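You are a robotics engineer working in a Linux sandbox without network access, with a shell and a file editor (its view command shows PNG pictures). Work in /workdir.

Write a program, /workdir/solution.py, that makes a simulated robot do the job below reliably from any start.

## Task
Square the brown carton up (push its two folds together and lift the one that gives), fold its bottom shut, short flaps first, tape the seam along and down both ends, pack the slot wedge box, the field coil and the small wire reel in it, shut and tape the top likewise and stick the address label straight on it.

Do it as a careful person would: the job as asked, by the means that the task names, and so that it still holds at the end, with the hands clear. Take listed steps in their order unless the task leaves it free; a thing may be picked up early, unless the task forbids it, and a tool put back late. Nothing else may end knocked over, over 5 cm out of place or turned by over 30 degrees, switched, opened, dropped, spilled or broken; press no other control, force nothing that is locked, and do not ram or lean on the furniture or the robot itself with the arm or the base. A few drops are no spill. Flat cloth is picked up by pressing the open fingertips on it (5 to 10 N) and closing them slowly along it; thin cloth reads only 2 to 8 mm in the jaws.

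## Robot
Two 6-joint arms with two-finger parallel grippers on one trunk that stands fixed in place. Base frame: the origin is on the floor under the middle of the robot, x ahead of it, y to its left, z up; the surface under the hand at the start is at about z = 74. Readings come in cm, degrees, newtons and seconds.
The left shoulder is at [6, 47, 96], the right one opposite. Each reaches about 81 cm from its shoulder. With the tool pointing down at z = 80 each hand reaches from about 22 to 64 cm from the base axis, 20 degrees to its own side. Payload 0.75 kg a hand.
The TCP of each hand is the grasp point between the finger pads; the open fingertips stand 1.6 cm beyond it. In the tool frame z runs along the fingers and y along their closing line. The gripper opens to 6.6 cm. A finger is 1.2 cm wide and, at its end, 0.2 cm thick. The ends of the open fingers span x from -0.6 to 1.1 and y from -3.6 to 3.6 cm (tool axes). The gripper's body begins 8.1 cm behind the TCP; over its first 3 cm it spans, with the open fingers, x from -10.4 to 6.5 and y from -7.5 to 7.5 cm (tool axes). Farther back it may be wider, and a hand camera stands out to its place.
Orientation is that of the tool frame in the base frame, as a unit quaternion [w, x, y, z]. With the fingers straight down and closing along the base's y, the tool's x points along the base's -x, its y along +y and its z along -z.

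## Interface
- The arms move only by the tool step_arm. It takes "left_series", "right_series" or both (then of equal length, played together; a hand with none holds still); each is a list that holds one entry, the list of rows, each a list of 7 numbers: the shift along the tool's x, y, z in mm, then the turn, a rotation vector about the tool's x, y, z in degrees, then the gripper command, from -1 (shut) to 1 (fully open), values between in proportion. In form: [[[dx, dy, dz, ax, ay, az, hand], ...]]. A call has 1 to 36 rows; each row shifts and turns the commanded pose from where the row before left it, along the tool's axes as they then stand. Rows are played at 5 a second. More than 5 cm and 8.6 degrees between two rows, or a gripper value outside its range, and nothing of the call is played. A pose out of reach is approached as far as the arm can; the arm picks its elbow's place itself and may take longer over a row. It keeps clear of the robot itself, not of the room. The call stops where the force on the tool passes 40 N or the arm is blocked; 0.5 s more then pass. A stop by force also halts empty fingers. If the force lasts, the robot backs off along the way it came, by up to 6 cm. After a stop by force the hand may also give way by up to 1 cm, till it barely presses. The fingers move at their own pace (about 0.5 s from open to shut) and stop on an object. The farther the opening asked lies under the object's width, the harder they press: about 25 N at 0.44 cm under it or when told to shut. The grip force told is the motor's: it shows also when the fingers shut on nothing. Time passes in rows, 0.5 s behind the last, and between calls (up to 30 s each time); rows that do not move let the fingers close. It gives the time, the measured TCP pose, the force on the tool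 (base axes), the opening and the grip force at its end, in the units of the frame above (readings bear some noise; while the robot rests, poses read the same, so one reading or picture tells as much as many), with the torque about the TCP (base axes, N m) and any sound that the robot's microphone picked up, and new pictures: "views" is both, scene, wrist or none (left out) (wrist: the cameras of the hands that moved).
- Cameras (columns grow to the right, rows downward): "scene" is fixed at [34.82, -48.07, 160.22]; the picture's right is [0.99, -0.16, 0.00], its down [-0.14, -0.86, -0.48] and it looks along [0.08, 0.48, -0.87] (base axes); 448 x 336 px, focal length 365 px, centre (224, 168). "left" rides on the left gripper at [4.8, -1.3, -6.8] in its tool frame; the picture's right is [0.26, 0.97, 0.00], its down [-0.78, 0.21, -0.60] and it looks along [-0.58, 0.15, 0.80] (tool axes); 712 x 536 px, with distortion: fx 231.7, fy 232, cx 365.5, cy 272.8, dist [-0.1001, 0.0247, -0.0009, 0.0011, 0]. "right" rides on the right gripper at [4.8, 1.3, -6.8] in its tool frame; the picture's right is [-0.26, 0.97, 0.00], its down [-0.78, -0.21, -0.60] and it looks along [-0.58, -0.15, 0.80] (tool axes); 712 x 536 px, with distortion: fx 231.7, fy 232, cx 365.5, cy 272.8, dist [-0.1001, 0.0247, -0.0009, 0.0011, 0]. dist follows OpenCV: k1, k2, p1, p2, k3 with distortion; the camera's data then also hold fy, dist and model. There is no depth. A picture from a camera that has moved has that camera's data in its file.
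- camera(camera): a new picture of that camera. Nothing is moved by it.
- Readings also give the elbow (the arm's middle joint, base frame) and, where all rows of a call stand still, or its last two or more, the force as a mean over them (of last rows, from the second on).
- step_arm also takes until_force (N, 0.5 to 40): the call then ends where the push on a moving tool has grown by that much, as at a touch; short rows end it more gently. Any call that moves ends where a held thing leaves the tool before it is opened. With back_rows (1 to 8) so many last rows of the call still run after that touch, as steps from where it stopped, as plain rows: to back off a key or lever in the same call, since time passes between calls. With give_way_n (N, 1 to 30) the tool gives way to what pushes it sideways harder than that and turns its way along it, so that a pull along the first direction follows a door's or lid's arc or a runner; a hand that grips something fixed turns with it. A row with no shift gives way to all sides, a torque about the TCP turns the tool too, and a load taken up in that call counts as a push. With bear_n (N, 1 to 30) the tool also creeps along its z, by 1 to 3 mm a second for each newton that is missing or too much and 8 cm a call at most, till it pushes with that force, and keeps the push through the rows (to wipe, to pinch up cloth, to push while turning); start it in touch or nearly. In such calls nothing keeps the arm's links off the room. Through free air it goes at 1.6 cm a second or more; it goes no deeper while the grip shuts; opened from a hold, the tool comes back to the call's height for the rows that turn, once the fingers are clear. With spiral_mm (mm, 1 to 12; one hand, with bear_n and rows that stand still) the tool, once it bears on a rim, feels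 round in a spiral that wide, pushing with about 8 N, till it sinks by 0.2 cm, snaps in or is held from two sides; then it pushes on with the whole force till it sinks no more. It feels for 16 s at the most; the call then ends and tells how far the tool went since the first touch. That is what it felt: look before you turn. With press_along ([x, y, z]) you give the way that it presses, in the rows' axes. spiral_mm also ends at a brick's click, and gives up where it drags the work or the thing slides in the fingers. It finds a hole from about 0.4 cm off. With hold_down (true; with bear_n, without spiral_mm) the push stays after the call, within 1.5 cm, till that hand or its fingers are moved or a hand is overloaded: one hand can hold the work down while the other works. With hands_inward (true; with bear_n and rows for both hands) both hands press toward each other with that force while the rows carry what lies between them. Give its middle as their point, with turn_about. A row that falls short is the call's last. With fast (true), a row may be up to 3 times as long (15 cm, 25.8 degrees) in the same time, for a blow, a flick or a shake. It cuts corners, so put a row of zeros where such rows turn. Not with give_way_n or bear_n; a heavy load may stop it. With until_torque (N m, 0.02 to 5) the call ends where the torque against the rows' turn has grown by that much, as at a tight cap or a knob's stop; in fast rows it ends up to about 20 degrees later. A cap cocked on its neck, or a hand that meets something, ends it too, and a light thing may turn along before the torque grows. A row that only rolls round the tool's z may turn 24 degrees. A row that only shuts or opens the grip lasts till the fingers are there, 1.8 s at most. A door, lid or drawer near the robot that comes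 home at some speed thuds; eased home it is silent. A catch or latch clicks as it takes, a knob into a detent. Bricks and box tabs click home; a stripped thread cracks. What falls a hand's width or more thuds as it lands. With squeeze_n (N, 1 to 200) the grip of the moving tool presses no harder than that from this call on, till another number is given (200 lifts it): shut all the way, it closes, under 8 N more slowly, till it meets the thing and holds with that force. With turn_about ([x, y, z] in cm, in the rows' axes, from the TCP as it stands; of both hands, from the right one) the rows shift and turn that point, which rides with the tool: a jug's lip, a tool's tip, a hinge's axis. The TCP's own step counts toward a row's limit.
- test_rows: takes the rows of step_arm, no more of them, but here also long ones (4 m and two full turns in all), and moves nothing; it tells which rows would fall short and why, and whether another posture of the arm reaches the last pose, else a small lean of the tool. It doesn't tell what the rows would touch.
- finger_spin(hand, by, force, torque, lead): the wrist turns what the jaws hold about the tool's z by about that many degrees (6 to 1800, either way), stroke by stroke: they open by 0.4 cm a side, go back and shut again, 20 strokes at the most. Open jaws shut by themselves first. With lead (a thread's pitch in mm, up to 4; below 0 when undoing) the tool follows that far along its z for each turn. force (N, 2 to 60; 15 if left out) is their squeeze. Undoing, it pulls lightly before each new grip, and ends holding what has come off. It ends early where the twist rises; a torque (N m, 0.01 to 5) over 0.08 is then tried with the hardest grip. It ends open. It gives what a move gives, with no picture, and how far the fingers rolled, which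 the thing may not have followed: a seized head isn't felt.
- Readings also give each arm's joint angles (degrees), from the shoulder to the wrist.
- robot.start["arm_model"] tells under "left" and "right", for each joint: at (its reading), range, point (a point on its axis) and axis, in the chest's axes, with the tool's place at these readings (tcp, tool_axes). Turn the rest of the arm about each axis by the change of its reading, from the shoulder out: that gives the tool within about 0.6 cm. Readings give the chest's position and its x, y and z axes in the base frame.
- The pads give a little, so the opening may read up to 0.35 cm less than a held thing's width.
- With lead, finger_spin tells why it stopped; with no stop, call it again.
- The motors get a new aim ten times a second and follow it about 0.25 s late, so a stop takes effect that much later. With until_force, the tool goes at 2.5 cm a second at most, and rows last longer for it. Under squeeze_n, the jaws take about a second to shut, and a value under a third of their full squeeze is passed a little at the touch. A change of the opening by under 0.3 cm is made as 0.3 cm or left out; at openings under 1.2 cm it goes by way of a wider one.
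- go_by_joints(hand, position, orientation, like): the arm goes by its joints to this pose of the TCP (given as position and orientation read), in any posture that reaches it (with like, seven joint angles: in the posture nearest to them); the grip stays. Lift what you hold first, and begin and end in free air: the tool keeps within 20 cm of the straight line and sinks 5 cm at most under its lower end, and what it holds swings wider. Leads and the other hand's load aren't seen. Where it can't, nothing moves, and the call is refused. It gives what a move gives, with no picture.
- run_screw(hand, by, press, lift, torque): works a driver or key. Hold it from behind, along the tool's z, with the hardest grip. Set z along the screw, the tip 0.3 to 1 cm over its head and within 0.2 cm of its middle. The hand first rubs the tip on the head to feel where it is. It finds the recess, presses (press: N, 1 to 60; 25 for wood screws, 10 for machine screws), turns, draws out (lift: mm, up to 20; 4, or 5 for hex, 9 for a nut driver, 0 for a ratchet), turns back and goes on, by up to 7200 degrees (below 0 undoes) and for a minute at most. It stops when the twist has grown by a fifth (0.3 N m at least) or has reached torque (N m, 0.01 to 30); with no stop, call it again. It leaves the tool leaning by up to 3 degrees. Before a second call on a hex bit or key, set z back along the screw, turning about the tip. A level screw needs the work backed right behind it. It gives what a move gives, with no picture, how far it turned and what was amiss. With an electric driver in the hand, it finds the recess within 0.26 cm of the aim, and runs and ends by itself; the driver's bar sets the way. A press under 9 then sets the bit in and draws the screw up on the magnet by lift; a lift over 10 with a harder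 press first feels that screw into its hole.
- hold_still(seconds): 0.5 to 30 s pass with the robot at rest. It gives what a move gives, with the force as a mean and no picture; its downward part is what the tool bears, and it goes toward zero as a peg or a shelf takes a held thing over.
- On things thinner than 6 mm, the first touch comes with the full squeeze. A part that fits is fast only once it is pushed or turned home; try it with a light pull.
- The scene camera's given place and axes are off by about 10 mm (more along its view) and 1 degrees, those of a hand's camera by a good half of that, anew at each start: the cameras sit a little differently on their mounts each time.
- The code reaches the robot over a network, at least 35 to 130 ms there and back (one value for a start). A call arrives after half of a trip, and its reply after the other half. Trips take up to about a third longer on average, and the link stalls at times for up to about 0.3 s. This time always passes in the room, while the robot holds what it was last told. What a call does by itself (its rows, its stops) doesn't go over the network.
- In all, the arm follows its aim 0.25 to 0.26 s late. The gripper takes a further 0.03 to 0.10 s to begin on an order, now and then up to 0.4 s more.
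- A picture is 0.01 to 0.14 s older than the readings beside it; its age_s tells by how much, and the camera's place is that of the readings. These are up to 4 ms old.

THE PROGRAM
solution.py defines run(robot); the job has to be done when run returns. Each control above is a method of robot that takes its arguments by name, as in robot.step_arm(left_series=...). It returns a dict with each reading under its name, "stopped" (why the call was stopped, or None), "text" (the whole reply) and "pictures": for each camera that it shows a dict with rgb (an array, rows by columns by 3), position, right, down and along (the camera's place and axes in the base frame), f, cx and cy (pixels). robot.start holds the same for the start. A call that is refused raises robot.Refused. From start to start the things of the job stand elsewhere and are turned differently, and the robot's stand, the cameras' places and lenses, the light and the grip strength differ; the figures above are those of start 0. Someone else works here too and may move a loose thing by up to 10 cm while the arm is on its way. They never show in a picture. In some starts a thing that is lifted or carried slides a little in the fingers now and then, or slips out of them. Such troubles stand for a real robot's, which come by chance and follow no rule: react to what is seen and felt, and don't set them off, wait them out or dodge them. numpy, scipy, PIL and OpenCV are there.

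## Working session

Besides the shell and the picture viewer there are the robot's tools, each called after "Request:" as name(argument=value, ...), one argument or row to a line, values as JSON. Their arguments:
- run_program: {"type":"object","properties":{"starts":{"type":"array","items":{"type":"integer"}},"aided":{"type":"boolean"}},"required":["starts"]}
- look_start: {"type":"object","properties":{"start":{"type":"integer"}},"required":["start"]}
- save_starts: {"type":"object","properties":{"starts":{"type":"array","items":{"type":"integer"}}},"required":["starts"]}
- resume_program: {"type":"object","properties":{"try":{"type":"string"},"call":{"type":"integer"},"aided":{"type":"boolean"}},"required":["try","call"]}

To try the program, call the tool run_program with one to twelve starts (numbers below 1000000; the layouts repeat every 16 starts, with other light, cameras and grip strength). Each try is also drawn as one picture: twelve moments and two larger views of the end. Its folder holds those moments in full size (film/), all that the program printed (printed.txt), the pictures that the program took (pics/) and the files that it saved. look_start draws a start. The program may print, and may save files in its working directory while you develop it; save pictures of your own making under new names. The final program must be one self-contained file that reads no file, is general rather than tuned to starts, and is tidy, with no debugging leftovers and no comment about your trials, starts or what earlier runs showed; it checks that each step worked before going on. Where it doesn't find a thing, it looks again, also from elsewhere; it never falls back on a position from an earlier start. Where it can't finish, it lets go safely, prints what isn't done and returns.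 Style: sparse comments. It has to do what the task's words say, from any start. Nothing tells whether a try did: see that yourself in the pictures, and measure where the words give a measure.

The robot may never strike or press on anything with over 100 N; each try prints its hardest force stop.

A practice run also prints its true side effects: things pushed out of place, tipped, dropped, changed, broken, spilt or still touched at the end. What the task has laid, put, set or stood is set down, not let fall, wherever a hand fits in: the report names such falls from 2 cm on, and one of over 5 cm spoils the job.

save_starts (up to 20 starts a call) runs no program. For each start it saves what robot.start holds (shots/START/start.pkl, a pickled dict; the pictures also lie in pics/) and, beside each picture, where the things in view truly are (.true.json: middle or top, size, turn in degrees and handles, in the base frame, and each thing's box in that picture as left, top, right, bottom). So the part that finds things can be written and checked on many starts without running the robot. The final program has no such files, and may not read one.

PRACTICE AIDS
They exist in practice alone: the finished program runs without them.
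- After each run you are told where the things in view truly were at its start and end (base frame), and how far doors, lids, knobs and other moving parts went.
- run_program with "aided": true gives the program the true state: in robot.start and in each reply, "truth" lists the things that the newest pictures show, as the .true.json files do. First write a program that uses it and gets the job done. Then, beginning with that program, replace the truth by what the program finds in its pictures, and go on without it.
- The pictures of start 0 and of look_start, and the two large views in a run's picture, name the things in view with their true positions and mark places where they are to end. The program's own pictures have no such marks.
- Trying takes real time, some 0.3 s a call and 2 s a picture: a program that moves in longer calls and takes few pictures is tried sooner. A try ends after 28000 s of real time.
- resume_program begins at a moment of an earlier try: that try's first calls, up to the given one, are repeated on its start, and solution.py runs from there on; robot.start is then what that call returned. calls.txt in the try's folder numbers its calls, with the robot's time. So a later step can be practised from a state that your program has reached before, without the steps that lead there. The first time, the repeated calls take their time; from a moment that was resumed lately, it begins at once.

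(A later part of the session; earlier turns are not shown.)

Request:
run_program(
  starts=[68,69,70,71,72,73,74,75,76,77,78,79],
)

```text
start 68: the program ran to its end; ended at 589 s after 354 calls; force stops 0; side effects: none; picture: runs/088_start68/film.png
truly, at the start (base frame, cm): brown carton middle [42.6, 7.3, 74.2], turned -97.0 degrees; slot wedge box middle [43.0, 30.0, 76.1], turned -88.0 degrees; brown carton inside top [38.2, 7.9, 81.8], turned -97.0 degrees; field coil middle [51.9, 35.1, 76.2], turned -88.0 degrees; small wire reel middle [52.1, 25.3, 76.5], turned -88.0 degrees; address label middle [33.4, -30.9, 81.5], turned -100.0 degrees; brown carton back bottom flap middle [32.0, -6.5, 75.1], turned to 0.0 degrees (shut 90.0, open 0.0); brown carton back wall middle [40.8, -7.6, 75.1], turned to 178.0 degrees (shut 90.0, open 0.0); brown carton back top flap middle [49.6, -8.6, 75.1], turned to 0.0 degrees (shut 90.0, open 0.0); brown carton front bottom flap middle [33.8, 8.4, 74.2], turned to 0.0 degrees (shut 90.0, open 0.0); brown carton left bottom flap middle [34.6, 11.3, 74.8], turned to 0.0 degrees (shut 90.0, open 0.0); brown carton left wall middle [43.0, 10.3, 74.8], turned to 2.0 degrees (shut 90.0, open 0.0); label feeder middle [36.6, -31.5, 77.7], turned -100.0 degrees; brown carton front top flap middle [51.4, 6.3, 74.2], turned to 0.0 degrees (shut 90.0, open 0.0); brown carton left top flap middle [51.4, 9.3, 74.8], turned to 0.0 degrees (shut 90.0, open 0.0); packing board middle [47.8, 30.2, 74.3], turned -88.0 degrees
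truly, at the end (base frame, cm): brown carton middle [39.5, 0.1, 79.2], turned -34.0 degrees; address label middle [34.3, -9.6, 84.5], turned -124.0 degrees; brown carton back top flap middle [33.3, -9.6, 84.3], turned to 90.3 degrees (shut 90.0, open 0.0); brown carton left top flap middle [29.7, -2.4, 83.9], turned to 90.0 degrees (shut 90.0, open 0.0); brown carton front top flap middle [37.3, -3.0, 84.3], turned to 90.2 degrees (shut 90.0, open 0.0); brown carton back wall middle [31.1, -12.8, 79.2], turned to 91.6 degrees (shut 90.0, open 0.0); brown carton right top flap middle [40.9, -10.3, 83.9], turned to 90.0 degrees (shut 90.0, open 0.0); brown carton left wall middle [26.5, -0.3, 79.2], turned to 88.4 degrees (shut 90.0, open 0.0); brown carton right wall middle [44.1, -12.4, 79.2], turned to 88.4 degrees (shut 90.0, open 0.0); label feeder middle [36.6, -31.5, 77.7], turned -100.0 degrees; packing board middle [47.8, 30.2, 74.3], turned -88.0 degrees; blue tape gun middle [56.3, -40.2, 76.9], turned 107.0 degrees; carton leaflet middle [75.0, -0.1, 87.3], turned -83.0 degrees
truly, parts that move: brown carton back bottom flap turns from 90 (shut) to 0 (open) degrees: 0 at the start, -1.6 to 90.4 on the way, 90.1 at the end; brown carton back wall turns from 90 (shut) to 0 (open) degrees: 178 at the start, 45 to 178 on the way, 91.6 at the end; brown carton back top flap turns from 90 (shut) to 0 (open) degrees: 0 at the start, -38.1 to 90.4 on the way, 90.3 at the end; brown carton front bottom flap turns from 90 (shut) to 0 (open) degrees: 0 at the start, -1.5 to 90.4 on the way, 90.1 at the end; brown carton left bottom flap turns from 90 (shut) to 0 (open) degrees: 0 at the start, -1.4 to 162.5 on the way, 89.8 at the end; brown carton left wall turns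 from 90 (shut) to 0 (open) degrees: 2 at the start, 2 to 135 on the way, 88.4 at the end; brown carton front top flap turns from 90 (shut) to 0 (open) degrees: 0 at the start, -32.4 to 90.4 on the way, 90.2 at the end; brown carton left top flap turns from 90 (shut) to 0 (open) degrees: 0 at the start, -0.4 to 167.4 on the way, 90 at the end
Done: find the things
Done: square the carton up
Done: fold the bottom shut
Done: tape the bottom
Done: turn the carton over
Done: pack the goods
Done: fold the top shut
Done: tape the top
Done: stick the label on

start 69: the program ran to its end; ended at 575 s after 350 calls; force stops 0; side effects: none; picture: runs/088_start69/film.png
truly, at the start (base frame, cm): brown carton middle [41.8, 6.2, 74.2], turned -79.0 degrees; slot wedge box middle [42.3, 30.9, 76.1], turned -99.0 degrees; brown carton inside top [37.5, 5.4, 81.8], turned -79.0 degrees; field coil middle [52.0, 34.2, 76.2], turned -99.0 degrees; small wire reel middle [50.4, 24.5, 76.5], turned -99.0 degrees; address label middle [36.5, -31.8, 81.5], turned -102.0 degrees; packing board middle [47.0, 30.1, 74.3], turned -99.0 degrees; brown carton back bottom flap middle [36.0, -10.2, 75.1], turned to 0.0 degrees (shut 90.0, open 0.0); brown carton front bottom flap middle [33.1, 4.5, 74.2], turned to 0.0 degrees (shut 90.0, open 0.0); brown carton left bottom flap middle [32.9, 7.5, 74.8], turned to 0.0 degrees (shut 90.0, open 0.0); brown carton back wall middle [44.7, -8.5, 75.1], turned to 178.0 degrees (shut 90.0, open 0.0); brown carton left wall middle [41.3, 9.2, 74.8], turned to 2.0 degrees (shut 90.0, open 0.0); brown carton left top flap middle [49.6, 10.8, 74.8], turned to 0.0 degrees (shut 90.0, open 0.0); brown carton back top flap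 middle [53.4, -6.8, 75.1], turned to 0.0 degrees (shut 90.0, open 0.0); brown carton front top flap middle [50.6, 7.9, 74.2], turned to 0.0 degrees (shut 90.0, open 0.0); label feeder middle [39.7, -32.5, 77.7], turned -102.0 degrees
truly, at the end (base frame, cm): brown carton middle [39.7, 0.6, 79.2], turned -35.0 degrees; address label middle [34.5, -8.4, 84.5], turned -123.0 degrees; label feeder middle [39.7, -32.5, 77.7], turned -102.0 degrees; brown carton back top flap middle [33.5, -9.1, 84.3], turned to 90.3 degrees (shut 90.0, open 0.0); brown carton right top flap middle [41.1, -9.8, 83.9], turned to 90.0 degrees (shut 90.0, open 0.0); brown carton back wall middle [31.3, -12.2, 79.2], turned to 91.9 degrees (shut 90.0, open 0.0); packing board middle [47.1, 30.1, 74.3], turned -99.0 degrees; brown carton right wall middle [44.3, -11.9, 79.2], turned to 88.1 degrees (shut 90.0, open 0.0); brown carton front top flap middle [37.6, -2.5, 84.3], turned to 90.2 degrees (shut 90.0, open 0.0); brown carton left top flap middle [30.0, -1.8, 83.9], turned to 90.2 degrees (shut 90.0, open 0.0); blue tape gun middle [56.8, -38.4, 76.9], turned 90.0 degrees; brown carton left wall middle [26.8, 0.3, 79.2], turned to 88.1 degrees (shut 90.0, open 0.0)
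truly, parts that move: brown carton back bottom flap turns from 90 (shut) to 0 (open) degrees: 0 at the start, -1.6 to 90.6 on the way, 90 at the end; brown carton front bottom flap turns from 90 (shut) to 0 (open) degrees: 0 at the start, -1.4 to 90.6 on the way, 90.2 at the end; brown carton left bottom flap turns from 90 (shut) to 0 (open) degrees: 0 at the start, -1.9 to 172 on the way, 89.9 at the end; brown carton back wall turns from 90 (shut) to 0 (open) degrees: 178 at the start, 45 to 178 on the way, 91.9 at the end; brown carton left wall turns from 90 (shut) to 0 (open) degrees: 2 at the start, 2 to 135 on the way, 88.1 at the end; brown carton left top flap turns from 90 (shut) to 0 (open) degrees: 0 at the start, -0.1 to 162.4 on the way, 90.2 at the end; brown carton back top flap turns from 90 (shut) to 0 (open) degrees: 0 at the start, -38 to 90.4 on the way, 90.3 at the end; brown carton front top flap turns from 90 (shut) to 0 (open) degrees: 0 at the start, -37.4 to 90.3 on the way, 90.2 at the end
Done: find the things
Done: square the carton up
Done: fold the bottom shut
Done: tape the bottom
Done: turn the carton over
Done: pack the goods
Done: fold the top shut
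Done: tape the top
Done: stick the label on

start 70: the program ran to its end; ended at 558 s after 354 calls; force stops 0; side effects: none; picture: runs/088_start70/film.png
truly, at the start (base frame, cm): brown carton middle [41.5, 6.7, 74.2], turned -86.0 degrees; slot wedge box middle [41.9, 33.3, 76.1], turned -100.0 degrees; brown carton inside top [37.0, 6.4, 81.8], turned -86.0 degrees; field coil middle [51.5, 36.6, 76.2], turned -100.0 degrees; small wire reel middle [49.9, 26.9, 76.5], turned -100.0 degrees; address label middle [34.7, -29.9, 81.5], turned -114.0 degrees; packing board middle [46.6, 32.5, 74.3], turned -100.0 degrees; brown carton back bottom flap middle [33.6, -8.8, 75.1], turned to 0.0 degrees (shut 90.0, open 0.0); brown carton back wall middle [42.4, -8.3, 75.1], turned to 178.0 degrees (shut 90.0, open 0.0); brown carton front bottom flap middle [32.6, 6.1, 74.2], turned to 0.0 degrees (shut 90.0, open 0.0); brown carton left bottom flap middle [32.8, 9.1, 74.8], turned to 0.0 degrees (shut 90.0, open 0.0); brown carton left wall middle [41.3, 9.7, 74.8], turned to 2.0 degrees (shut 90.0, open 0.0); brown carton back top flap middle [51.3, -7.7, 75.1], turned to 0.0 degrees (shut 90.0, open 0.0); brown carton left top flap middle [49.8, 10.3, 74.8], turned to 0.0 degrees (shut 90.0, open 0.0); label feeder middle [37.7, -31.2, 77.7], turned -114.0 degrees; brown carton front top flap middle [50.3, 7.3, 74.2], turned to 0.0 degrees (shut 90.0, open 0.0)
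truly, at the end (base frame, cm): brown carton middle [39.2, 1.2, 79.2], turned -36.0 degrees; address label middle [33.9, -8.5, 84.6], turned -125.0 degrees; brown carton back top flap middle [32.9, -8.5, 84.3], turned to 90.3 degrees (shut 90.0, open 0.0); brown carton left top flap middle [29.5, -1.1, 83.9], turned to 90.1 degrees (shut 90.0, open 0.0); brown carton front top flap middle [37.0, -1.9, 84.3], turned to 90.2 degrees (shut 90.0, open 0.0); brown carton right top flap middle [40.4, -9.3, 83.9], turned to 90.9 degrees (shut 90.0, open 0.0); brown carton left wall middle [26.3, 1.0, 79.2], turned to 87.7 degrees (shut 90.0, open 0.0); brown carton back wall middle [30.7, -11.6, 79.2], turned to 92.3 degrees (shut 90.0, open 0.0); brown carton right wall middle [43.6, -11.4, 79.2], turned to 87.7 degrees (shut 90.0, open 0.0); label feeder middle [37.7, -31.2, 77.7], turned -115.0 degrees; blue tape gun middle [56.1, -37.5, 76.9], turned 86.0 degrees; packing board middle [46.6, 32.5, 74.3], turned -100.0 degrees; carton leaflet middle [78.2, 1.9, 87.3], turned -91.0 degrees
truly, parts that move: brown carton back bottom flap turns from 90 (shut) to 0 (open) degrees: 0 at the start, -2.6 to 90.3 on the way, 90 at the end; brown carton back wall turns from 90 (shut) to 0 (open) degrees: 178 at the start, 45 to 178 on the way, 92.3 at the end; brown carton front bottom flap turns from 90 (shut) to 0 (open) degrees: 0 at the start, -1.4 to 90.3 on the way, 90.1 at the end; brown carton left bottom flap turns from 90 (shut) to 0 (open) degrees: 0 at the start, -2.6 to 169.4 on the way, 89.8 at the end; brown carton left wall turns from 90 (shut) to 0 (open) degrees: 2 at the start, 2 to 135 on the way, 87.7 at the end; brown carton back top flap turns from 90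 (shut) to 0 (open) degrees: 0 at the start, -37.8 to 90.4 on the way, 90.3 at the end; brown carton left top flap turns from 90 (shut) to 0 (open) degrees: 0 at the start, 0 to 167.6 on the way, 90.1 at the end; brown carton front top flap turns from 90 (shut) to 0 (open) degrees: 0 at the start, -38.3 to 90.3 on the way, 90.2 at the end
Done: find the things
Done: square the carton up
Done: fold the bottom shut
Done: tape the bottom
Done: turn the carton over
Done: pack the goods
Done: fold the top shut
Done: tape the top
Done: stick the label on

start 71: the program ran to its end; ended at 551 s after 351 calls; force stops 0; side effects: none; picture: runs/088_start71/film.png
truly, at the start (base frame, cm): brown carton middle [43.4, 7.6, 74.2], turned -73.0 degrees; slot wedge box middle [41.4, 30.9, 76.1], turned -90.0 degrees; brown carton inside top [39.1, 6.3, 81.8], turned -73.0 degrees; field coil middle [50.4, 35.8, 76.2], turned -90.0 degrees; small wire reel middle [50.4, 26.0, 76.5], turned -90.0 degrees; address label middle [36.4, -30.2, 81.5], turned -77.0 degrees; brown carton back bottom flap middle [39.3, -9.3, 75.1], turned to 0.0 degrees (shut 90.0, open 0.0); brown carton front bottom flap middle [34.9, 5.0, 74.2], turned to 0.0 degrees (shut 90.0, open 0.0); brown carton back wall middle [47.8, -6.7, 75.1], turned to 178.0 degrees (shut 90.0, open 0.0); brown carton left bottom flap middle [34.3, 8.0, 74.8], turned to 0.0 degrees (shut 90.0, open 0.0); brown carton left wall middle [42.5, 10.5, 74.8], turned to 2.0 degrees (shut 90.0, open 0.0); packing board middle [46.2, 30.9, 74.3], turned -90.0 degrees; brown carton back top flap middle [56.3, -4.1, 75.1], turned to 0.0 degrees (shut 90.0, open 0.0); brown carton left top flap middle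 [50.6, 13.0, 74.8], turned to 0.0 degrees (shut 90.0, open 0.0); label feeder middle [39.6, -29.5, 77.7], turned -77.0 degrees; brown carton front top flap middle [51.8, 10.2, 74.2], turned to 0.0 degrees (shut 90.0, open 0.0)
truly, at the end (base frame, cm): brown carton middle [38.9, 1.1, 79.2], turned -32.0 degrees; address label middle [34.0, -8.7, 84.5], turned -122.0 degrees; brown carton left top flap middle [29.2, -1.8, 83.9], turned to 90.5 degrees (shut 90.0, open 0.0); brown carton back top flap middle [33.1, -8.9, 84.3], turned to 90.3 degrees (shut 90.0, open 0.0); brown carton front top flap middle [36.8, -2.1, 84.3], turned to 90.3 degrees (shut 90.0, open 0.0); brown carton left wall middle [25.9, 0.2, 79.2], turned to 88.2 degrees (shut 90.0, open 0.0); brown carton right top flap middle [40.7, -9.3, 83.9], turned to 90.0 degrees (shut 90.0, open 0.0); brown carton back wall middle [31.0, -12.1, 79.2], turned to 91.8 degrees (shut 90.0, open 0.0); brown carton right wall middle [44.0, -11.2, 79.2], turned to 88.2 degrees (shut 90.0, open 0.0); label feeder middle [39.6, -29.5, 77.7], turned -77.0 degrees; blue tape gun middle [55.6, -39.3, 76.9], turned 85.0 degrees; packing board middle [46.2, 31.0, 74.3], turned -90.0 degrees; carton leaflet middle [77.6, 1.1, 87.3], turned -97.0 degrees
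truly, parts that move: brown carton back bottom flap turns from 90 (shut) to 0 (open) degrees: 0 at the start, -1.5 to 90.3 on the way, 90 at the end; brown carton front bottom flap turns from 90 (shut) to 0 (open) degrees: 0 at the start, -1.4 to 90.3 on the way, 90.1 at the end; brown carton back wall turns from 90 (shut) to 0 (open) degrees: 178 at the start, 45 to 178 on the way, 91.8 at the end; brown carton left bottom flap turns from 90 (shut) to 0 (open) degrees: 0 at the start, -1.2 to 165.3 on the way, 89.8 at the end; brown carton left wall turns from 90 (shut) to 0 (open) degrees: 2 at the start, 2 to 135 on the way, 88.2 at the end; brown carton back top flap turns from 90 (shut) to 0 (open) degrees: 0 at the start, -37.7 to 90.4 on the way, 90.3 at the end; brown carton left top flap turns from 90 (shut) to 0 (open) degrees: 0 at the start, 0 to 168.1 on the way, 90.5 at the end; brown carton front top flap turns from 90 (shut) to 0 (open) degrees: 0 at the start, -38.3 to 90.4 on the way, 90.3 at the end
Done: find the things
Done: square the carton up
Done: fold the bottom shut
Done: tape the bottom
Done: turn the carton over
Done: pack the goods
Done: fold the top shut
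Done: tape the top
Done: stick the label on

start 72: the program ran to its end; ended at 592 s after 378 calls; force stops 2, the hardest at 41 N; side effects: none; picture: runs/088_start72/film.png
truly, at the start (base frame, cm): brown carton middle [46.4, 6.7, 74.2], turned -86.0 degrees; slot wedge box middle [42.7, 32.4, 76.1], turned -86.0 degrees; brown carton inside top [42.0, 6.4, 81.8], turned -86.0 degrees; field coil middle [51.3, 37.8, 76.2], turned -86.0 degrees; small wire reel middle [52.0, 28.0, 76.5], turned -86.0 degrees; address label middle [35.3, -33.2, 81.5], turned -82.0 degrees; brown carton back bottom flap middle [38.6, -8.8, 75.1], turned to 0.0 degrees (shut 90.0, open 0.0); packing board middle [47.5, 32.7, 74.3], turned -86.0 degrees; brown carton front bottom flap middle [37.6, 6.1, 74.2], turned to 0.0 degrees (shut 90.0, open 0.0); brown carton back wall middle [47.5, -8.2, 75.1], turned to 178.0 degrees (shut 90.0, open 0.0); brown carton left bottom flap middle [37.8, 9.2, 74.8], turned to 0.0 degrees (shut 90.0, open 0.0); brown carton left wall middle [46.2, 9.8, 74.8], turned to 2.0 degrees (shut 90.0, open 0.0); brown carton back top flap middle [56.4, -7.6, 75.1], turned to 0.0 degrees (shut 90.0, open 0.0); brown carton front top flap middle [55.3, 7.4, 74.2], turned to 0.0 degrees (shut 90.0, open 0.0); brown carton left top flap middle [54.7, 10.4, 74.8], turned to 0.0 degrees (shut 90.0, open 0.0); label feeder middle [38.6, -32.7, 77.7], turned -82.0 degrees
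truly, at the end (base frame, cm): brown carton middle [31.9, -1.6, 79.2], turned -9.0 degrees; brown carton inside top [30.8, -9.2, 74.8], turned -9.0 degrees; field coil middle [33.5, -13.2, 76.3], turned -100.0 degrees; small wire reel middle [32.3, -5.8, 76.4], turned 0.0 degrees; address label middle [35.3, -33.6, 81.5], turned -81.0 degrees; brown carton front top flap middle [32.2, 0.2, 87.7], turned to -28.3 degrees (shut 90.0, open 0.0); brown carton right top flap middle [37.3, -10.0, 83.8], turned to 92.0 degrees (shut 90.0, open 0.0); brown carton back top flap middle [29.4, -13.8, 86.8], turned to 50.2 degrees (shut 90.0, open 0.0); brown carton left top flap middle [23.6, -8.3, 84.0], turned to 88.7 degrees (shut 90.0, open 0.0); brown carton right wall middle [41.0, -10.7, 79.2], turned to 92.4 degrees (shut 90.0, open 0.0); brown carton left wall middle [19.9, -7.6, 79.2], turned to 92.4 degrees (shut 90.0, open 0.0); brown carton right bottom flap middle [37.3, -10.0, 74.5], turned to 89.7 degrees (shut 90.0, open 0.0); brown carton back wall middle [29.0, -16.7, 79.2], turned to 87.6 degrees (shut 90.0, open 0.0); label feeder middle [38.6, -33.0, 77.7], turned -81.0 degrees; brown carton back bottom flap middle [29.6, -12.9, 74.2], turned to 90.0 degrees (shut 90.0, open 0.0); blue tape gun middle [50.5, -15.8, 78.9], turned -127.0 degrees
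truly, parts that move: brown carton back bottom flap turns from 90 (shut) to 0 (open) degrees: 0 at the start, -1.4 to 90.3 on the way, 90 at the end; brown carton front bottom flap turns from 90 (shut) to 0 (open) degrees: 0 at the start, -1.5 to 90.3 on the way, 90 at the end; brown carton back wall turns from 90 (shut) to 0 (open) degrees: 178 at the start, 45 to 178 on the way, 87.6 at the end; brown carton left bottom flap turns from 90 (shut) to 0 (open) degrees: 0 at the start, -0.6 to 164 on the way, 89.7 at the end; brown carton left wall turns from 90 (shut) to 0 (open) degrees: 2 at the start, 2 to 135 on the way, 92.4 at the end; brown carton back top flap turns from 90 (shut) to 0 (open) degrees: 0 at the start, -37.4 to 90.4 on the way, 50.2 at the end; brown carton front top flap turns from 90 (shut) to 0 (open) degrees: 0 at the start, -65.6 to 90.3 on the way, -28.3 at the end; brown carton left top flap turns from 90 (shut) to 0 (open) degrees: 0 at the start, 0 to 144.1 on the way, 88.7 at the end
Done: find the things
Done: square the carton up
Done: fold the bottom shut
Done: tape the bottom
Done: turn the carton over
Done: pack the goods
Done: fold the top shut
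Stopped because the tape gun was not found. Not done: tape the top, stick the label on.

start 73: the program ran to its end; ended at 573 s after 356 calls; force stops 0; side effects: none; picture: runs/088_start73/film.png
truly, at the start (base frame, cm): brown carton middle [45.4, 7.6, 74.2], turned -81.0 degrees; slot wedge box middle [41.5, 34.0, 76.1], turned -99.0 degrees; brown carton inside top [40.9, 6.9, 81.8], turned -81.0 degrees; field coil middle [51.1, 37.4, 76.2], turned -99.0 degrees; small wire reel middle [49.6, 27.7, 76.5], turned -99.0 degrees; address label middle [35.3, -31.1, 81.5], turned -56.0 degrees; packing board middle [46.2, 33.3, 74.3], turned -99.0 degrees; brown carton left bottom flap middle [36.5, 9.3, 74.8], turned to 0.0 degrees (shut 90.0, open 0.0); brown carton left wall middle [44.9, 10.6, 74.8], turned to 2.0 degrees (shut 90.0, open 0.0); brown carton back bottom flap middle [38.8, -8.6, 75.1], turned to 0.0 degrees (shut 90.0, open 0.0); brown carton front bottom flap middle [36.6, 6.2, 74.2], turned to 0.0 degrees (shut 90.0, open 0.0); brown carton left top flap middle [53.3, 11.9, 74.8], turned to 0.0 degrees (shut 90.0, open 0.0); brown carton back wall middle [47.6, -7.2, 75.1], turned to 178.0 degrees (shut 90.0, open 0.0); brown carton front top flap middle [54.1, 8.9, 74.2], turned to 0.0 degrees (shut 90.0, open 0.0); label feeder middle [38.1, -29.3, 77.7], turned -56.0 degrees; brown carton back top flap middle [56.4, -5.9, 75.1], turned to 0.0 degrees (shut 90.0, open 0.0)
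truly, at the end (base frame, cm): brown carton middle [39.2, 0.6, 79.2], turned -35.0 degrees; address label middle [34.0, -8.7, 84.5], turned -123.0 degrees; brown carton back top flap middle [33.0, -9.2, 84.3], turned to 90.4 degrees (shut 90.0, open 0.0); brown carton left top flap middle [29.5, -1.8, 83.7], turned to 93.1 degrees (shut 90.0, open 0.0); brown carton front top flap middle [37.0, -2.5, 84.3], turned to 90.3 degrees (shut 90.0, open 0.0); brown carton right top flap middle [40.6, -9.9, 83.7], turned to 93.4 degrees (shut 90.0, open 0.0); brown carton left wall middle [26.3, 0.3, 79.2], turned to 87.6 degrees (shut 90.0, open 0.0); brown carton back wall middle [30.8, -12.3, 79.2], turned to 92.4 degrees (shut 90.0, open 0.0); brown carton right wall middle [43.7, -12.0, 79.2], turned to 87.6 degrees (shut 90.0, open 0.0); label feeder middle [38.1, -29.3, 77.7], turned -56.0 degrees; blue tape gun middle [54.4, -37.4, 76.9], turned 89.0 degrees; carton leaflet middle [77.3, 0.6, 87.3], turned -101.0 degrees; packing board middle [46.2, 33.3, 74.3], turned -99.0 degrees
truly, parts that move: brown carton left bottom flap turns from 90 (shut) to 0 (open) degrees: 0 at the start, -1.4 to 165.5 on the way, 89.8 at the end; brown carton left wall turns from 90 (shut) to 0 (open) degrees: 2 at the start, 2 to 135 on the way, 87.6 at the end; brown carton back bottom flap turns from 90 (shut) to 0 (open) degrees: 0 at the start, -1.5 to 90.3 on the way, 90 at the end; brown carton front bottom flap turns from 90 (shut) to 0 (open) degrees: 0 at the start, -1.5 to 90.3 on the way, 90.1 at the end; brown carton left top flap turns from 90 (shut) to 0 (open) degrees: 0 at the start, -0.8 to 171.3 on the way, 93.1 at the end; brown carton back wall turns from 90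 (shut) to 0 (open) degrees: 178 at the start, 45 to 178 on the way, 92.4 at the end; brown carton front top flap turns from 90 (shut) to 0 (open) degrees: 0 at the start, -40.5 to 90.4 on the way, 90.3 at the end; brown carton back top flap turns from 90 (shut) to 0 (open) degrees: 0 at the start, -38.4 to 90.4 on the way, 90.4 at the end
Done: find the things
Done: square the carton up
Done: fold the bottom shut
Done: tape the bottom
Done: turn the carton over
Done: pack the goods
Done: fold the top shut
Done: tape the top
Done: stick the label on

start 74: the program ran to its end; ended at 583 s after 358 calls; force stops 1, the hardest at 40 N; side effects: none; picture: runs/088_start74/film.png
truly, at the start (base frame, cm): brown carton middle [44.3, 7.2, 74.2], turned -88.0 degrees; slot wedge box middle [40.8, 30.9, 76.1], turned -87.0 degrees; brown carton inside top [39.8, 7.0, 81.8], turned -88.0 degrees; field coil middle [49.5, 36.1, 76.2], turned -87.0 degrees; small wire reel middle [50.0, 26.3, 76.5], turned -87.0 degrees; address label middle [35.6, -31.9, 81.5], turned -89.0 degrees; brown carton back bottom flap middle [36.0, -8.2, 75.1], turned to 0.0 degrees (shut 90.0, open 0.0); brown carton front bottom flap middle [35.4, 6.8, 74.2], turned to 0.0 degrees (shut 90.0, open 0.0); brown carton left bottom flap middle [35.7, 9.8, 74.8], turned to 0.0 degrees (shut 90.0, open 0.0); brown carton back wall middle [44.9, -7.8, 75.1], turned to 178.0 degrees (shut 90.0, open 0.0); packing board middle [45.6, 31.1, 74.3], turned -87.0 degrees; brown carton left wall middle [44.2, 10.2, 74.8], turned to 2.0 degrees (shut 90.0, open 0.0); brown carton back top flap middle [53.8, -7.4, 75.1], turned to 0.0 degrees (shut 90.0, open 0.0); label feeder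 middle [38.9, -31.8, 77.7], turned -89.0 degrees; brown carton left top flap middle [52.6, 10.5, 74.8], turned to 0.0 degrees (shut 90.0, open 0.0); brown carton front top flap middle [53.2, 7.5, 74.2], turned to 0.0 degrees (shut 90.0, open 0.0)
truly, at the end (base frame, cm): brown carton middle [46.4, -5.7, 79.2], turned -92.0 degrees; address label middle [35.6, -31.9, 81.5], turned -89.0 degrees; brown carton back top flap middle [33.6, -5.8, 87.1], turned to 42.3 degrees (shut 90.0, open 0.0); brown carton left top flap middle [39.1, 1.2, 83.8], turned to 91.7 degrees (shut 90.0, open 0.0); brown carton left wall middle [39.1, 5.0, 79.2], turned to 87.8 degrees (shut 90.0, open 0.0); brown carton front top flap middle [43.1, -5.6, 86.1], turned to 61.6 degrees (shut 90.0, open 0.0); brown carton back wall middle [31.1, -5.7, 79.2], turned to 92.2 degrees (shut 90.0, open 0.0); label feeder middle [38.9, -31.8, 77.7], turned -89.0 degrees; brown carton left bottom flap middle [39.1, 1.2, 74.5], turned to 89.7 degrees (shut 90.0, open 0.0); brown carton right top flap middle [38.4, -12.5, 83.9], turned to 90.5 degrees (shut 90.0, open 0.0); packing board middle [45.6, 31.1, 74.3], turned -87.0 degrees; brown carton right wall middle [38.3, -16.4, 79.2], turned to 87.8 degrees (shut 90.0, open 0.0)
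truly, parts that move: brown carton back bottom flap turns from 90 (shut) to 0 (open) degrees: 0 at the start, -1.5 to 90.3 on the way, 90 at the end; brown carton front bottom flap turns from 90 (shut) to 0 (open) degrees: 0 at the start, 0 to 90.3 on the way, 90.1 at the end; brown carton left bottom flap turns from 90 (shut) to 0 (open) degrees: 0 at the start, -2.8 to 170.6 on the way, 89.7 at the end; brown carton back wall turns from 90 (shut) to 0 (open) degrees: 178 at the start, 45 to 178 on the way, 92.2 at the end; brown carton left wall turns from 90 (shut) to 0 (open) degrees: 2 at the start, 2 to 135 on the way, 87.8 at the end; brown carton back top flap turns from 90 (shut) to 0 (open) degrees: 0 at the start, -38.6 to 90.4 on the way, 42.3 at the end; brown carton left top flap turns from 90 (shut) to 0 (open) degrees: 0 at the start, 0 to 167.1 on the way, 91.7 at the end; brown carton front top flap turns from 90 (shut) to 0 (open) degrees: 0 at the start, -35.9 to 90.4 on the way, 61.6 at the end
Done: find the things
Done: square the carton up
Done: fold the bottom shut
Done: tape the bottom
Done: turn the carton over
Done: pack the goods
Done: fold the top shut
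Stopped because the tape gun was not found. Not done: tape the top, stick the label on.

start 75: the program ran to its end; ended at 770 s after 463 calls; force stops 0; side effects: pk label is still touched; picture: runs/088_start75/film.png
truly, at the start (base frame, cm): slot wedge box middle [41.8, 34.1, 76.1], turned -100.0 degrees; brown carton inside top [39.2, 11.0, 81.8], turned -122.0 degrees; field coil middle [51.5, 37.3, 76.2], turned -100.0 degrees; small wire reel middle [49.8, 27.6, 76.5], turned -100.0 degrees; address label middle [37.2, -32.2, 81.5], turned -101.0 degrees; brown carton back wall middle [35.1, -4.1, 75.1], turned to 178.0 degrees (shut 90.0, open 0.0); brown carton right wall middle [33.5, -6.6, 74.4], turned to 2.0 degrees (shut 90.0, open 0.0); brown carton back bottom flap middle [27.5, 0.7, 75.1], turned to 0.0 degrees (shut 90.0, open 0.0); brown carton back top flap middle [42.6, -8.8, 75.1], turned to 0.0 degrees (shut 90.0, open 0.0); brown carton right bottom flap middle [26.3, -2.1, 74.4], turned to -0.0 degrees (shut 90.0, open 0.0); brown carton left wall middle [44.6, 11.2, 74.8], turned to 2.0 degrees (shut 90.0, open 0.0); brown carton front bottom flap middle [35.5, 13.4, 74.2], turned to 0.0 degrees (shut 90.0, open 0.0); brown carton front top flap middle [50.5, 4.0, 74.2], turned to 0.0 degrees (shut 90.0, open 0.0); brown carton left bottom flap middle [37.4, 15.7, 74.8], turned to 0.0 degrees (shut 90.0, open 0.0); brown carton left top flap middle [51.8, 6.7, 74.8], turned to 0.0 degrees (shut 90.0, open 0.0); packing board middle [46.5, 33.3, 74.3], turned -100.0 degrees
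truly, at the end (base frame, cm): brown carton middle [40.2, 0.9, 79.2], turned -34.0 degrees; address label middle [35.2, -8.7, 84.5], turned -123.0 degrees; brown carton back top flap middle [34.2, -8.9, 84.3], turned to 90.3 degrees (shut 90.0, open 0.0); brown carton left top flap middle [30.5, -1.6, 83.8], turned to 91.7 degrees (shut 90.0, open 0.0); brown carton front top flap middle [38.0, -2.2, 84.3], turned to 90.3 degrees (shut 90.0, open 0.0); brown carton back wall middle [32.0, -12.1, 79.2], turned to 92.3 degrees (shut 90.0, open 0.0); brown carton right top flap middle [41.7, -9.6, 83.9], turned to 90.6 degrees (shut 90.0, open 0.0); brown carton left wall middle [27.3, 0.4, 79.2], turned to 87.7 degrees (shut 90.0, open 0.0); brown carton right wall middle [44.9, -11.6, 79.2], turned to 87.7 degrees (shut 90.0, open 0.0); label feeder middle [40.4, -32.9, 77.7], turned -101.0 degrees; packing board middle [46.6, 33.3, 74.3], turned -100.0 degrees; blue tape gun middle [55.1, -35.6, 76.9], turned 89.0 degrees; carton leaflet middle [74.7, 0.0, 87.3], turned -88.0 degrees
truly, parts that move: brown carton back wall turns from 90 (shut) to 0 (open) degrees: 178 at the start, 45 to 178 on the way, 92.3 at the end; brown carton right wall turns from 90 (shut) to 0 (open) degrees: 2 at the start, 2 to 90.6 on the way, 87.7 at the end; brown carton back bottom flap turns from 90 (shut) to 0 (open) degrees: 0 at the start, -2.6 to 90.3 on the way, 90 at the end; brown carton back top flap turns from 90 (shut) to 0 (open) degrees: 0 at the start, -37.7 to 90.4 on the way, 90.3 at the end; brown carton right bottom flap turns from 90 (shut) to 0 (open) degrees: -0 at the start, -0 to 165 on the way, 89.8 at the end; brown carton left wall turns from 90 (shut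) to 0 (open) degrees: 2 at the start, 2 to 135 on the way, 87.7 at the end; brown carton front bottom flap turns from 90 (shut) to 0 (open) degrees: 0 at the start, -1.5 to 90.3 on the way, 90.1 at the end; brown carton front top flap turns from 90 (shut) to 0 (open) degrees: 0 at the start, -34.1 to 90.4 on the way, 90.3 at the end
Done: find the things
Done: square the carton up
Done: fold the bottom shut
Done: tape the bottom
Done: turn the carton over
Done: pack the goods
Done: fold the top shut
Done: tape the top
Done: stick the label on

start 76: the program ran to its end; ended at 578 s after 345 calls; force stops 0; side effects: none; picture: runs/088_start76/film.png
truly, at the start (base frame, cm): brown carton middle [42.1, 7.0, 74.2], turned -70.0 degrees; slot wedge box middle [41.7, 33.4, 76.1], turned -77.0 degrees; brown carton inside top [37.9, 5.5, 81.8], turned -70.0 degrees; field coil middle [49.4, 40.0, 76.2], turned -77.0 degrees; small wire reel middle [51.5, 30.5, 76.5], turned -77.0 degrees; address label middle [34.7, -29.2, 81.5], turned -90.0 degrees; packing board middle [46.3, 34.4, 74.3], turned -77.0 degrees; brown carton back bottom flap middle [38.8, -10.1, 75.1], turned to 0.0 degrees (shut 90.0, open 0.0); brown carton front bottom flap middle [33.8, 4.0, 74.2], turned to 0.0 degrees (shut 90.0, open 0.0); brown carton left bottom flap middle [33.1, 7.0, 74.8], turned to 0.0 degrees (shut 90.0, open 0.0); brown carton left top flap middle [49.1, 12.7, 74.8], turned to 0.0 degrees (shut 90.0, open 0.0); brown carton left wall middle [41.1, 9.9, 74.8], turned to 2.0 degrees (shut 90.0, open 0.0); brown carton back wall middle [47.2, -7.1, 75.1], turned to 178.0 degrees (shut 90.0, open 0.0); brown carton front top flap middle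 [50.5, 10.0, 74.2], turned to 0.0 degrees (shut 90.0, open 0.0); label feeder middle [38.0, -29.2, 77.7], turned -90.0 degrees; brown carton back top flap middle [55.6, -4.1, 75.1], turned to 0.0 degrees (shut 90.0, open 0.0)
truly, at the end (base frame, cm): brown carton middle [39.4, 0.6, 79.2], turned -35.0 degrees; address label middle [34.1, -9.0, 84.5], turned -125.0 degrees; brown carton left top flap middle [29.7, -1.8, 83.7], turned to 93.1 degrees (shut 90.0, open 0.0); brown carton back top flap middle [33.1, -9.1, 84.3], turned to 90.4 degrees (shut 90.0, open 0.0); brown carton front top flap middle [37.2, -2.6, 84.3], turned to 90.4 degrees (shut 90.0, open 0.0); brown carton left wall middle [26.5, 0.3, 79.2], turned to 88.0 degrees (shut 90.0, open 0.0); brown carton back wall middle [30.9, -12.2, 79.2], turned to 92.0 degrees (shut 90.0, open 0.0); brown carton right top flap middle [40.7, -9.9, 83.8], turned to 92.4 degrees (shut 90.0, open 0.0); brown carton right wall middle [43.9, -12.0, 79.2], turned to 88.0 degrees (shut 90.0, open 0.0); label feeder middle [38.0, -29.2, 77.7], turned -90.0 degrees; packing board middle [46.3, 34.4, 74.3], turned -77.0 degrees; blue tape gun middle [54.6, -36.0, 76.9], turned 93.0 degrees; carton leaflet middle [74.6, -2.8, 87.3], turned -88.0 degrees
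truly, parts that move: brown carton back bottom flap turns from 90 (shut) to 0 (open) degrees: 0 at the start, -1.5 to 90.4 on the way, 90 at the end; brown carton front bottom flap turns from 90 (shut) to 0 (open) degrees: 0 at the start, -1.5 to 90.4 on the way, 90.1 at the end; brown carton left bottom flap turns from 90 (shut) to 0 (open) degrees: 0 at the start, -2.3 to 163 on the way, 89.8 at the end; brown carton left top flap turns from 90 (shut) to 0 (open) degrees: 0 at the start, 0 to 172 on the way, 93.1 at the end; brown carton left wall turns from 90 (shut) to 0 (open) degrees: 2 at the start, 2 to 135 on the way, 88 at the end; brown carton back wall turns from 90 (shut) to 0 (open) degrees: 178 at the start, 45 to 178 on the way, 92 at the end; brown carton front top flap turns from 90 (shut) to 0 (open) degrees: 0 at the start, -36.1 to 90.4 on the way, 90.4 at the end; brown carton back top flap turns from 90 (shut) to 0 (open) degrees: 0 at the start, -38.2 to 90.4 on the way, 90.4 at the end
Done: find the things
Done: square the carton up
Done: fold the bottom shut
Done: tape the bottom
Done: turn the carton over
Done: pack the goods
Done: fold the top shut
Done: tape the top
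Done: stick the label on

start 77: the program ran to its end; ended at 578 s after 346 calls; force stops 0; side effects: none; picture: runs/088_start77/film.png
truly, at the start (base frame, cm): brown carton middle [44.2, 6.5, 74.2], turned -94.0 degrees; slot wedge box middle [41.1, 31.1, 76.1], turned -72.0 degrees; brown carton inside top [39.8, 6.8, 81.8], turned -94.0 degrees; field coil middle [48.1, 38.5, 76.2], turned -72.0 degrees; small wire reel middle [51.2, 29.2, 76.5], turned -72.0 degrees; address label middle [34.0, -30.5, 81.5], turned -77.0 degrees; packing board middle [45.6, 32.6, 74.3], turned -72.0 degrees; brown carton left bottom flap middle [36.0, 10.2, 74.8], turned to 0.0 degrees (shut 90.0, open 0.0); brown carton left wall middle [44.4, 9.5, 74.8], turned to 2.0 degrees (shut 90.0, open 0.0); brown carton front bottom flap middle [35.4, 7.2, 74.2], turned to 0.0 degrees (shut 90.0, open 0.0); brown carton back bottom flap middle [34.2, -7.7, 75.1], turned to 0.0 degrees (shut 90.0, open 0.0); brown carton left top flap middle [52.9, 8.8, 74.8], turned to 0.0 degrees (shut 90.0, open 0.0); brown carton right bottom flap middle [34.3, -10.8, 74.4], turned to -0.0 degrees (shut 90.0, open 0.0); brown carton back wall middle [43.0, -8.4, 75.1], turned to 178.0 degrees (shut 90.0, open 0.0); brown carton front top flap middle [53.1, 5.8, 74.2], turned to 0.0 degrees (shut 90.0, open 0.0); brown carton right wall middle [42.8, -11.5, 74.4], turned to 2.0 degrees (shut 90.0, open 0.0)
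truly, at the end (base frame, cm): brown carton middle [39.7, 0.3, 79.2], turned -34.0 degrees; address label middle [34.1, -9.1, 84.5], turned -123.0 degrees; label feeder middle [37.2, -29.8, 77.7], turned -77.0 degrees; brown carton back top flap middle [33.6, -9.6, 84.3], turned to 90.4 degrees (shut 90.0, open 0.0); brown carton right top flap middle [41.2, -10.1, 83.8], turned to 91.0 degrees (shut 90.0, open 0.0); brown carton back wall middle [31.5, -12.7, 79.2], turned to 92.0 degrees (shut 90.0, open 0.0); packing board middle [45.7, 32.6, 74.3], turned -72.0 degrees; brown carton right wall middle [44.5, -12.2, 79.2], turned to 88.0 degrees (shut 90.0, open 0.0); brown carton front top flap middle [37.5, -2.9, 84.3], turned to 90.3 degrees (shut 90.0, open 0.0); brown carton left top flap middle [29.9, -2.3, 83.8], turned to 91.3 degrees (shut 90.0, open 0.0); blue tape gun middle [54.6, -37.0, 76.9], turned 87.0 degrees; brown carton left wall middle [26.7, -0.3, 79.2], turned to 88.0 degrees (shut 90.0, open 0.0)
truly, parts that move: brown carton left bottom flap turns from 90 (shut) to 0 (open) degrees: 0 at the start, -1.5 to 170.8 on the way, 89.7 at the end; brown carton left wall turns from 90 (shut) to 0 (open) degrees: 2 at the start, 2 to 135 on the way, 88 at the end; brown carton front bottom flap turns from 90 (shut) to 0 (open) degrees: 0 at the start, -1.5 to 90.4 on the way, 90.2 at the end; brown carton back bottom flap turns from 90 (shut) to 0 (open) degrees: 0 at the start, -1.6 to 90.4 on the way, 90 at the end; brown carton left top flap turns from 90 (shut) to 0 (open) degrees: 0 at the start, 0 to 167.3 on the way, 91.3 at the end; brown carton right bottom flap turns from 90 (shut) to 0 (open) degrees: -0 at the start, -0 to 158.6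 on the way, 89.9 at the end; brown carton back wall turns from 90 (shut) to 0 (open) degrees: 178 at the start, 45 to 178 on the way, 92 at the end; brown carton front top flap turns from 90 (shut) to 0 (open) degrees: 0 at the start, -34.8 to 90.4 on the way, 90.3 at the end
Done: find the things
Done: square the carton up
Done: fold the bottom shut
Done: tape the bottom
Done: turn the carton over
Done: pack the goods
Done: fold the top shut
Done: tape the top
Done: stick the label on

start 78: the program ran to its end; ended at 578 s after 350 calls; force stops 0; side effects: pk label is still touched; picture: runs/088_start78/film.png
truly, at the start (base frame, cm): brown carton middle [44.7, 8.4, 74.2], turned -94.0 degrees; slot wedge box middle [42.9, 34.4, 76.1], turned -106.0 degrees; brown carton inside top [40.2, 8.7, 81.8], turned -94.0 degrees; field coil middle [52.8, 36.6, 76.2], turned -106.0 degrees; small wire reel middle [50.2, 27.1, 76.5], turned -106.0 degrees; address label middle [36.8, -32.1, 81.5], turned -109.0 degrees; brown carton back bottom flap middle [34.7, -5.9, 75.1], turned to 0.0 degrees (shut 90.0, open 0.0); brown carton front bottom flap middle [35.8, 9.0, 74.2], turned to 0.0 degrees (shut 90.0, open 0.0); brown carton left bottom flap middle [36.4, 12.0, 74.8], turned to 0.0 degrees (shut 90.0, open 0.0); brown carton back wall middle [43.5, -6.6, 75.1], turned to 178.0 degrees (shut 90.0, open 0.0); brown carton right wall middle [43.3, -9.6, 74.4], turned to 2.0 degrees (shut 90.0, open 0.0); packing board middle [47.5, 33.1, 74.3], turned -106.0 degrees; brown carton left wall middle [44.9, 11.4, 74.8], turned to 2.0 degrees (shut 90.0, open 0.0); brown carton back top flap middle [52.4, -7.3, 75.1], turned to 0.0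 degrees (shut 90.0, open 0.0); brown carton front top flap middle [53.5, 7.7, 74.2], turned to 0.0 degrees (shut 90.0, open 0.0); brown carton left top flap middle [53.4, 10.7, 74.8], turned to 0.0 degrees (shut 90.0, open 0.0)
truly, at the end (base frame, cm): brown carton middle [40.3, 0.1, 79.2], turned -34.0 degrees; address label middle [35.0, -9.6, 84.5], turned -123.0 degrees; brown carton back top flap middle [34.4, -9.8, 84.3], turned to 90.3 degrees (shut 90.0, open 0.0); brown carton left top flap middle [30.7, -2.5, 83.8], turned to 91.3 degrees (shut 90.0, open 0.0); brown carton front top flap middle [38.2, -3.1, 84.3], turned to 90.3 degrees (shut 90.0, open 0.0); brown carton back wall middle [32.3, -13.0, 79.2], turned to 92.5 degrees (shut 90.0, open 0.0); brown carton right top flap middle [41.9, -10.4, 83.9], turned to 90.7 degrees (shut 90.0, open 0.0); brown carton left wall middle [27.4, -0.5, 79.2], turned to 87.5 degrees (shut 90.0, open 0.0); brown carton right wall middle [45.2, -12.4, 79.2], turned to 87.5 degrees (shut 90.0, open 0.0); label feeder middle [40.0, -33.2, 77.7], turned -109.0 degrees; packing board middle [47.5, 33.1, 74.3], turned -106.0 degrees; blue tape gun middle [56.5, -37.6, 76.9], turned 92.0 degrees
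truly, parts that move: brown carton back bottom flap turns from 90 (shut) to 0 (open) degrees: 0 at the start, -2.1 to 90.3 on the way, 90 at the end; brown carton front bottom flap turns from 90 (shut) to 0 (open) degrees: 0 at the start, -1.5 to 90.3 on the way, 90.1 at the end; brown carton left bottom flap turns from 90 (shut) to 0 (open) degrees: 0 at the start, -2.4 to 164.1 on the way, 89.8 at the end; brown carton back wall turns from 90 (shut) to 0 (open) degrees: 178 at the start, 45 to 178 on the way, 92.5 at the end; brown carton right wall turns from 90 (shut) to 0 (open) degrees: 2 at the start, 2 to 89.7 on the way, 87.5 at the end; brown carton left wall turns from 90 (shut) to 0 (open) degrees: 2 at the start, 2 to 135 on the way, 87.5 at the end; brown carton back top flap turns from 90 (shut) to 0 (open) degrees: 0 at the start, -39.1 to 90.4 on the way, 90.3 at the end; brown carton front top flap turns from 90 (shut) to 0 (open) degrees: 0 at the start, -39.9 to 90.4 on the way, 90.3 at the end
Done: find the things
Done: square the carton up
Done: fold the bottom shut
Done: tape the bottom
Done: turn the carton over
Done: pack the goods
Done: fold the top shut
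Done: tape the top
Done: stick the label on

start 79: the program ran to its end; ended at 569 s after 354 calls; force stops 0; side effects: none; picture: runs/088_start79/film.png
truly, at the start (base frame, cm): brown carton middle [42.4, 6.6, 74.2], turned -88.0 degrees; slot wedge box middle [40.8, 29.5, 76.1], turned -78.0 degrees; brown carton inside top [38.0, 6.5, 81.8], turned -88.0 degrees; field coil middle [48.6, 36.1, 76.2], turned -78.0 degrees; small wire reel middle [50.6, 26.5, 76.5], turned -78.0 degrees; address label middle [36.8, -28.8, 81.5], turned -102.0 degrees; brown carton back bottom flap middle [34.0, -8.6, 75.1], turned to 0.0 degrees (shut 90.0, open 0.0); brown carton front bottom flap middle [33.6, 6.3, 74.2], turned to 0.0 degrees (shut 90.0, open 0.0); brown carton back wall middle [42.9, -8.4, 75.1], turned to 178.0 degrees (shut 90.0, open 0.0); brown carton left bottom flap middle [33.9, 9.4, 74.8], turned to 0.0 degrees (shut 90.0, open 0.0); packing board middle [45.5, 30.5, 74.3], turned -78.0 degrees; brown carton left wall middle [42.3, 9.6, 74.8], turned to 2.0 degrees (shut 90.0, open 0.0); brown carton back top flap middle [51.7, -8.1, 75.1], turned to 0.0 degrees (shut 90.0, open 0.0); label feeder middle [40.1, -29.5, 77.7], turned -102.0 degrees; brown carton left top flap middle [50.8, 9.8, 74.8], turned to 0.0 degrees (shut 90.0, open 0.0); brown carton front top flap middle [51.3, 6.8, 74.2], turned to 0.0 degrees (shut 90.0, open 0.0)
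truly, at the end (base frame, cm): brown carton middle [39.0, 1.0, 79.2], turned -36.0 degrees; address label middle [33.7, -8.8, 84.5], turned -125.0 degrees; brown carton back top flap middle [32.6, -8.6, 84.3], turned to 90.3 degrees (shut 90.0, open 0.0); brown carton left top flap middle [29.2, -1.2, 83.8], turned to 91.0 degrees (shut 90.0, open 0.0); brown carton front top flap middle [36.7, -2.0, 84.3], turned to 90.2 degrees (shut 90.0, open 0.0); brown carton back wall middle [30.4, -11.7, 79.2], turned to 92.4 degrees (shut 90.0, open 0.0); brown carton right top flap middle [40.1, -9.5, 83.9], turned to 90.0 degrees (shut 90.0, open 0.0); brown carton left wall middle [26.1, 1.0, 79.2], turned to 87.6 degrees (shut 90.0, open 0.0); brown carton right wall middle [43.3, -11.7, 79.2], turned to 87.6 degrees (shut 90.0, open 0.0); label feeder middle [40.1, -29.5, 77.7], turned -102.0 degrees; packing board middle [45.5, 30.5, 74.3], turned -78.0 degrees; blue tape gun middle [57.8, -39.3, 76.9], turned 95.0 degrees; carton leaflet middle [73.5, -0.6, 87.3], turned -92.0 degrees
truly, parts that move: brown carton back bottom flap turns from 90 (shut) to 0 (open) degrees: 0 at the start, -1.5 to 90.3 on the way, 90 at the end; brown carton front bottom flap turns from 90 (shut) to 0 (open) degrees: 0 at the start, -1.5 to 90.3 on the way, 90.1 at the end; brown carton back wall turns from 90 (shut) to 0 (open) degrees: 178 at the start, 45 to 178 on the way, 92.4 at the end; brown carton left bottom flap turns from 90 (shut) to 0 (open) degrees: 0 at the start, -1.4 to 165 on the way, 89.8 at the end; brown carton left wall turns from 90 (shut) to 0 (open) degrees: 2 at the start, 2 to 135 on the way, 87.6 at the end; brown carton back top flap turns from 90 (shut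) to 0 (open) degrees: 0 at the start, -38.5 to 90.4 on the way, 90.3 at the end; brown carton left top flap turns from 90 (shut) to 0 (open) degrees: 0 at the start, -0.2 to 166.9 on the way, 91 at the end; brown carton front top flap turns from 90 (shut) to 0 (open) degrees: 0 at the start, -36 to 90.4 on the way, 90.2 at the end
Done: find the things
Done: square the carton up
Done: fold the bottom shut
Done: tape the bottom
Done: turn the carton over
Done: pack the goods
Done: fold the top shut
Done: tape the top
Done: stick the label on
```

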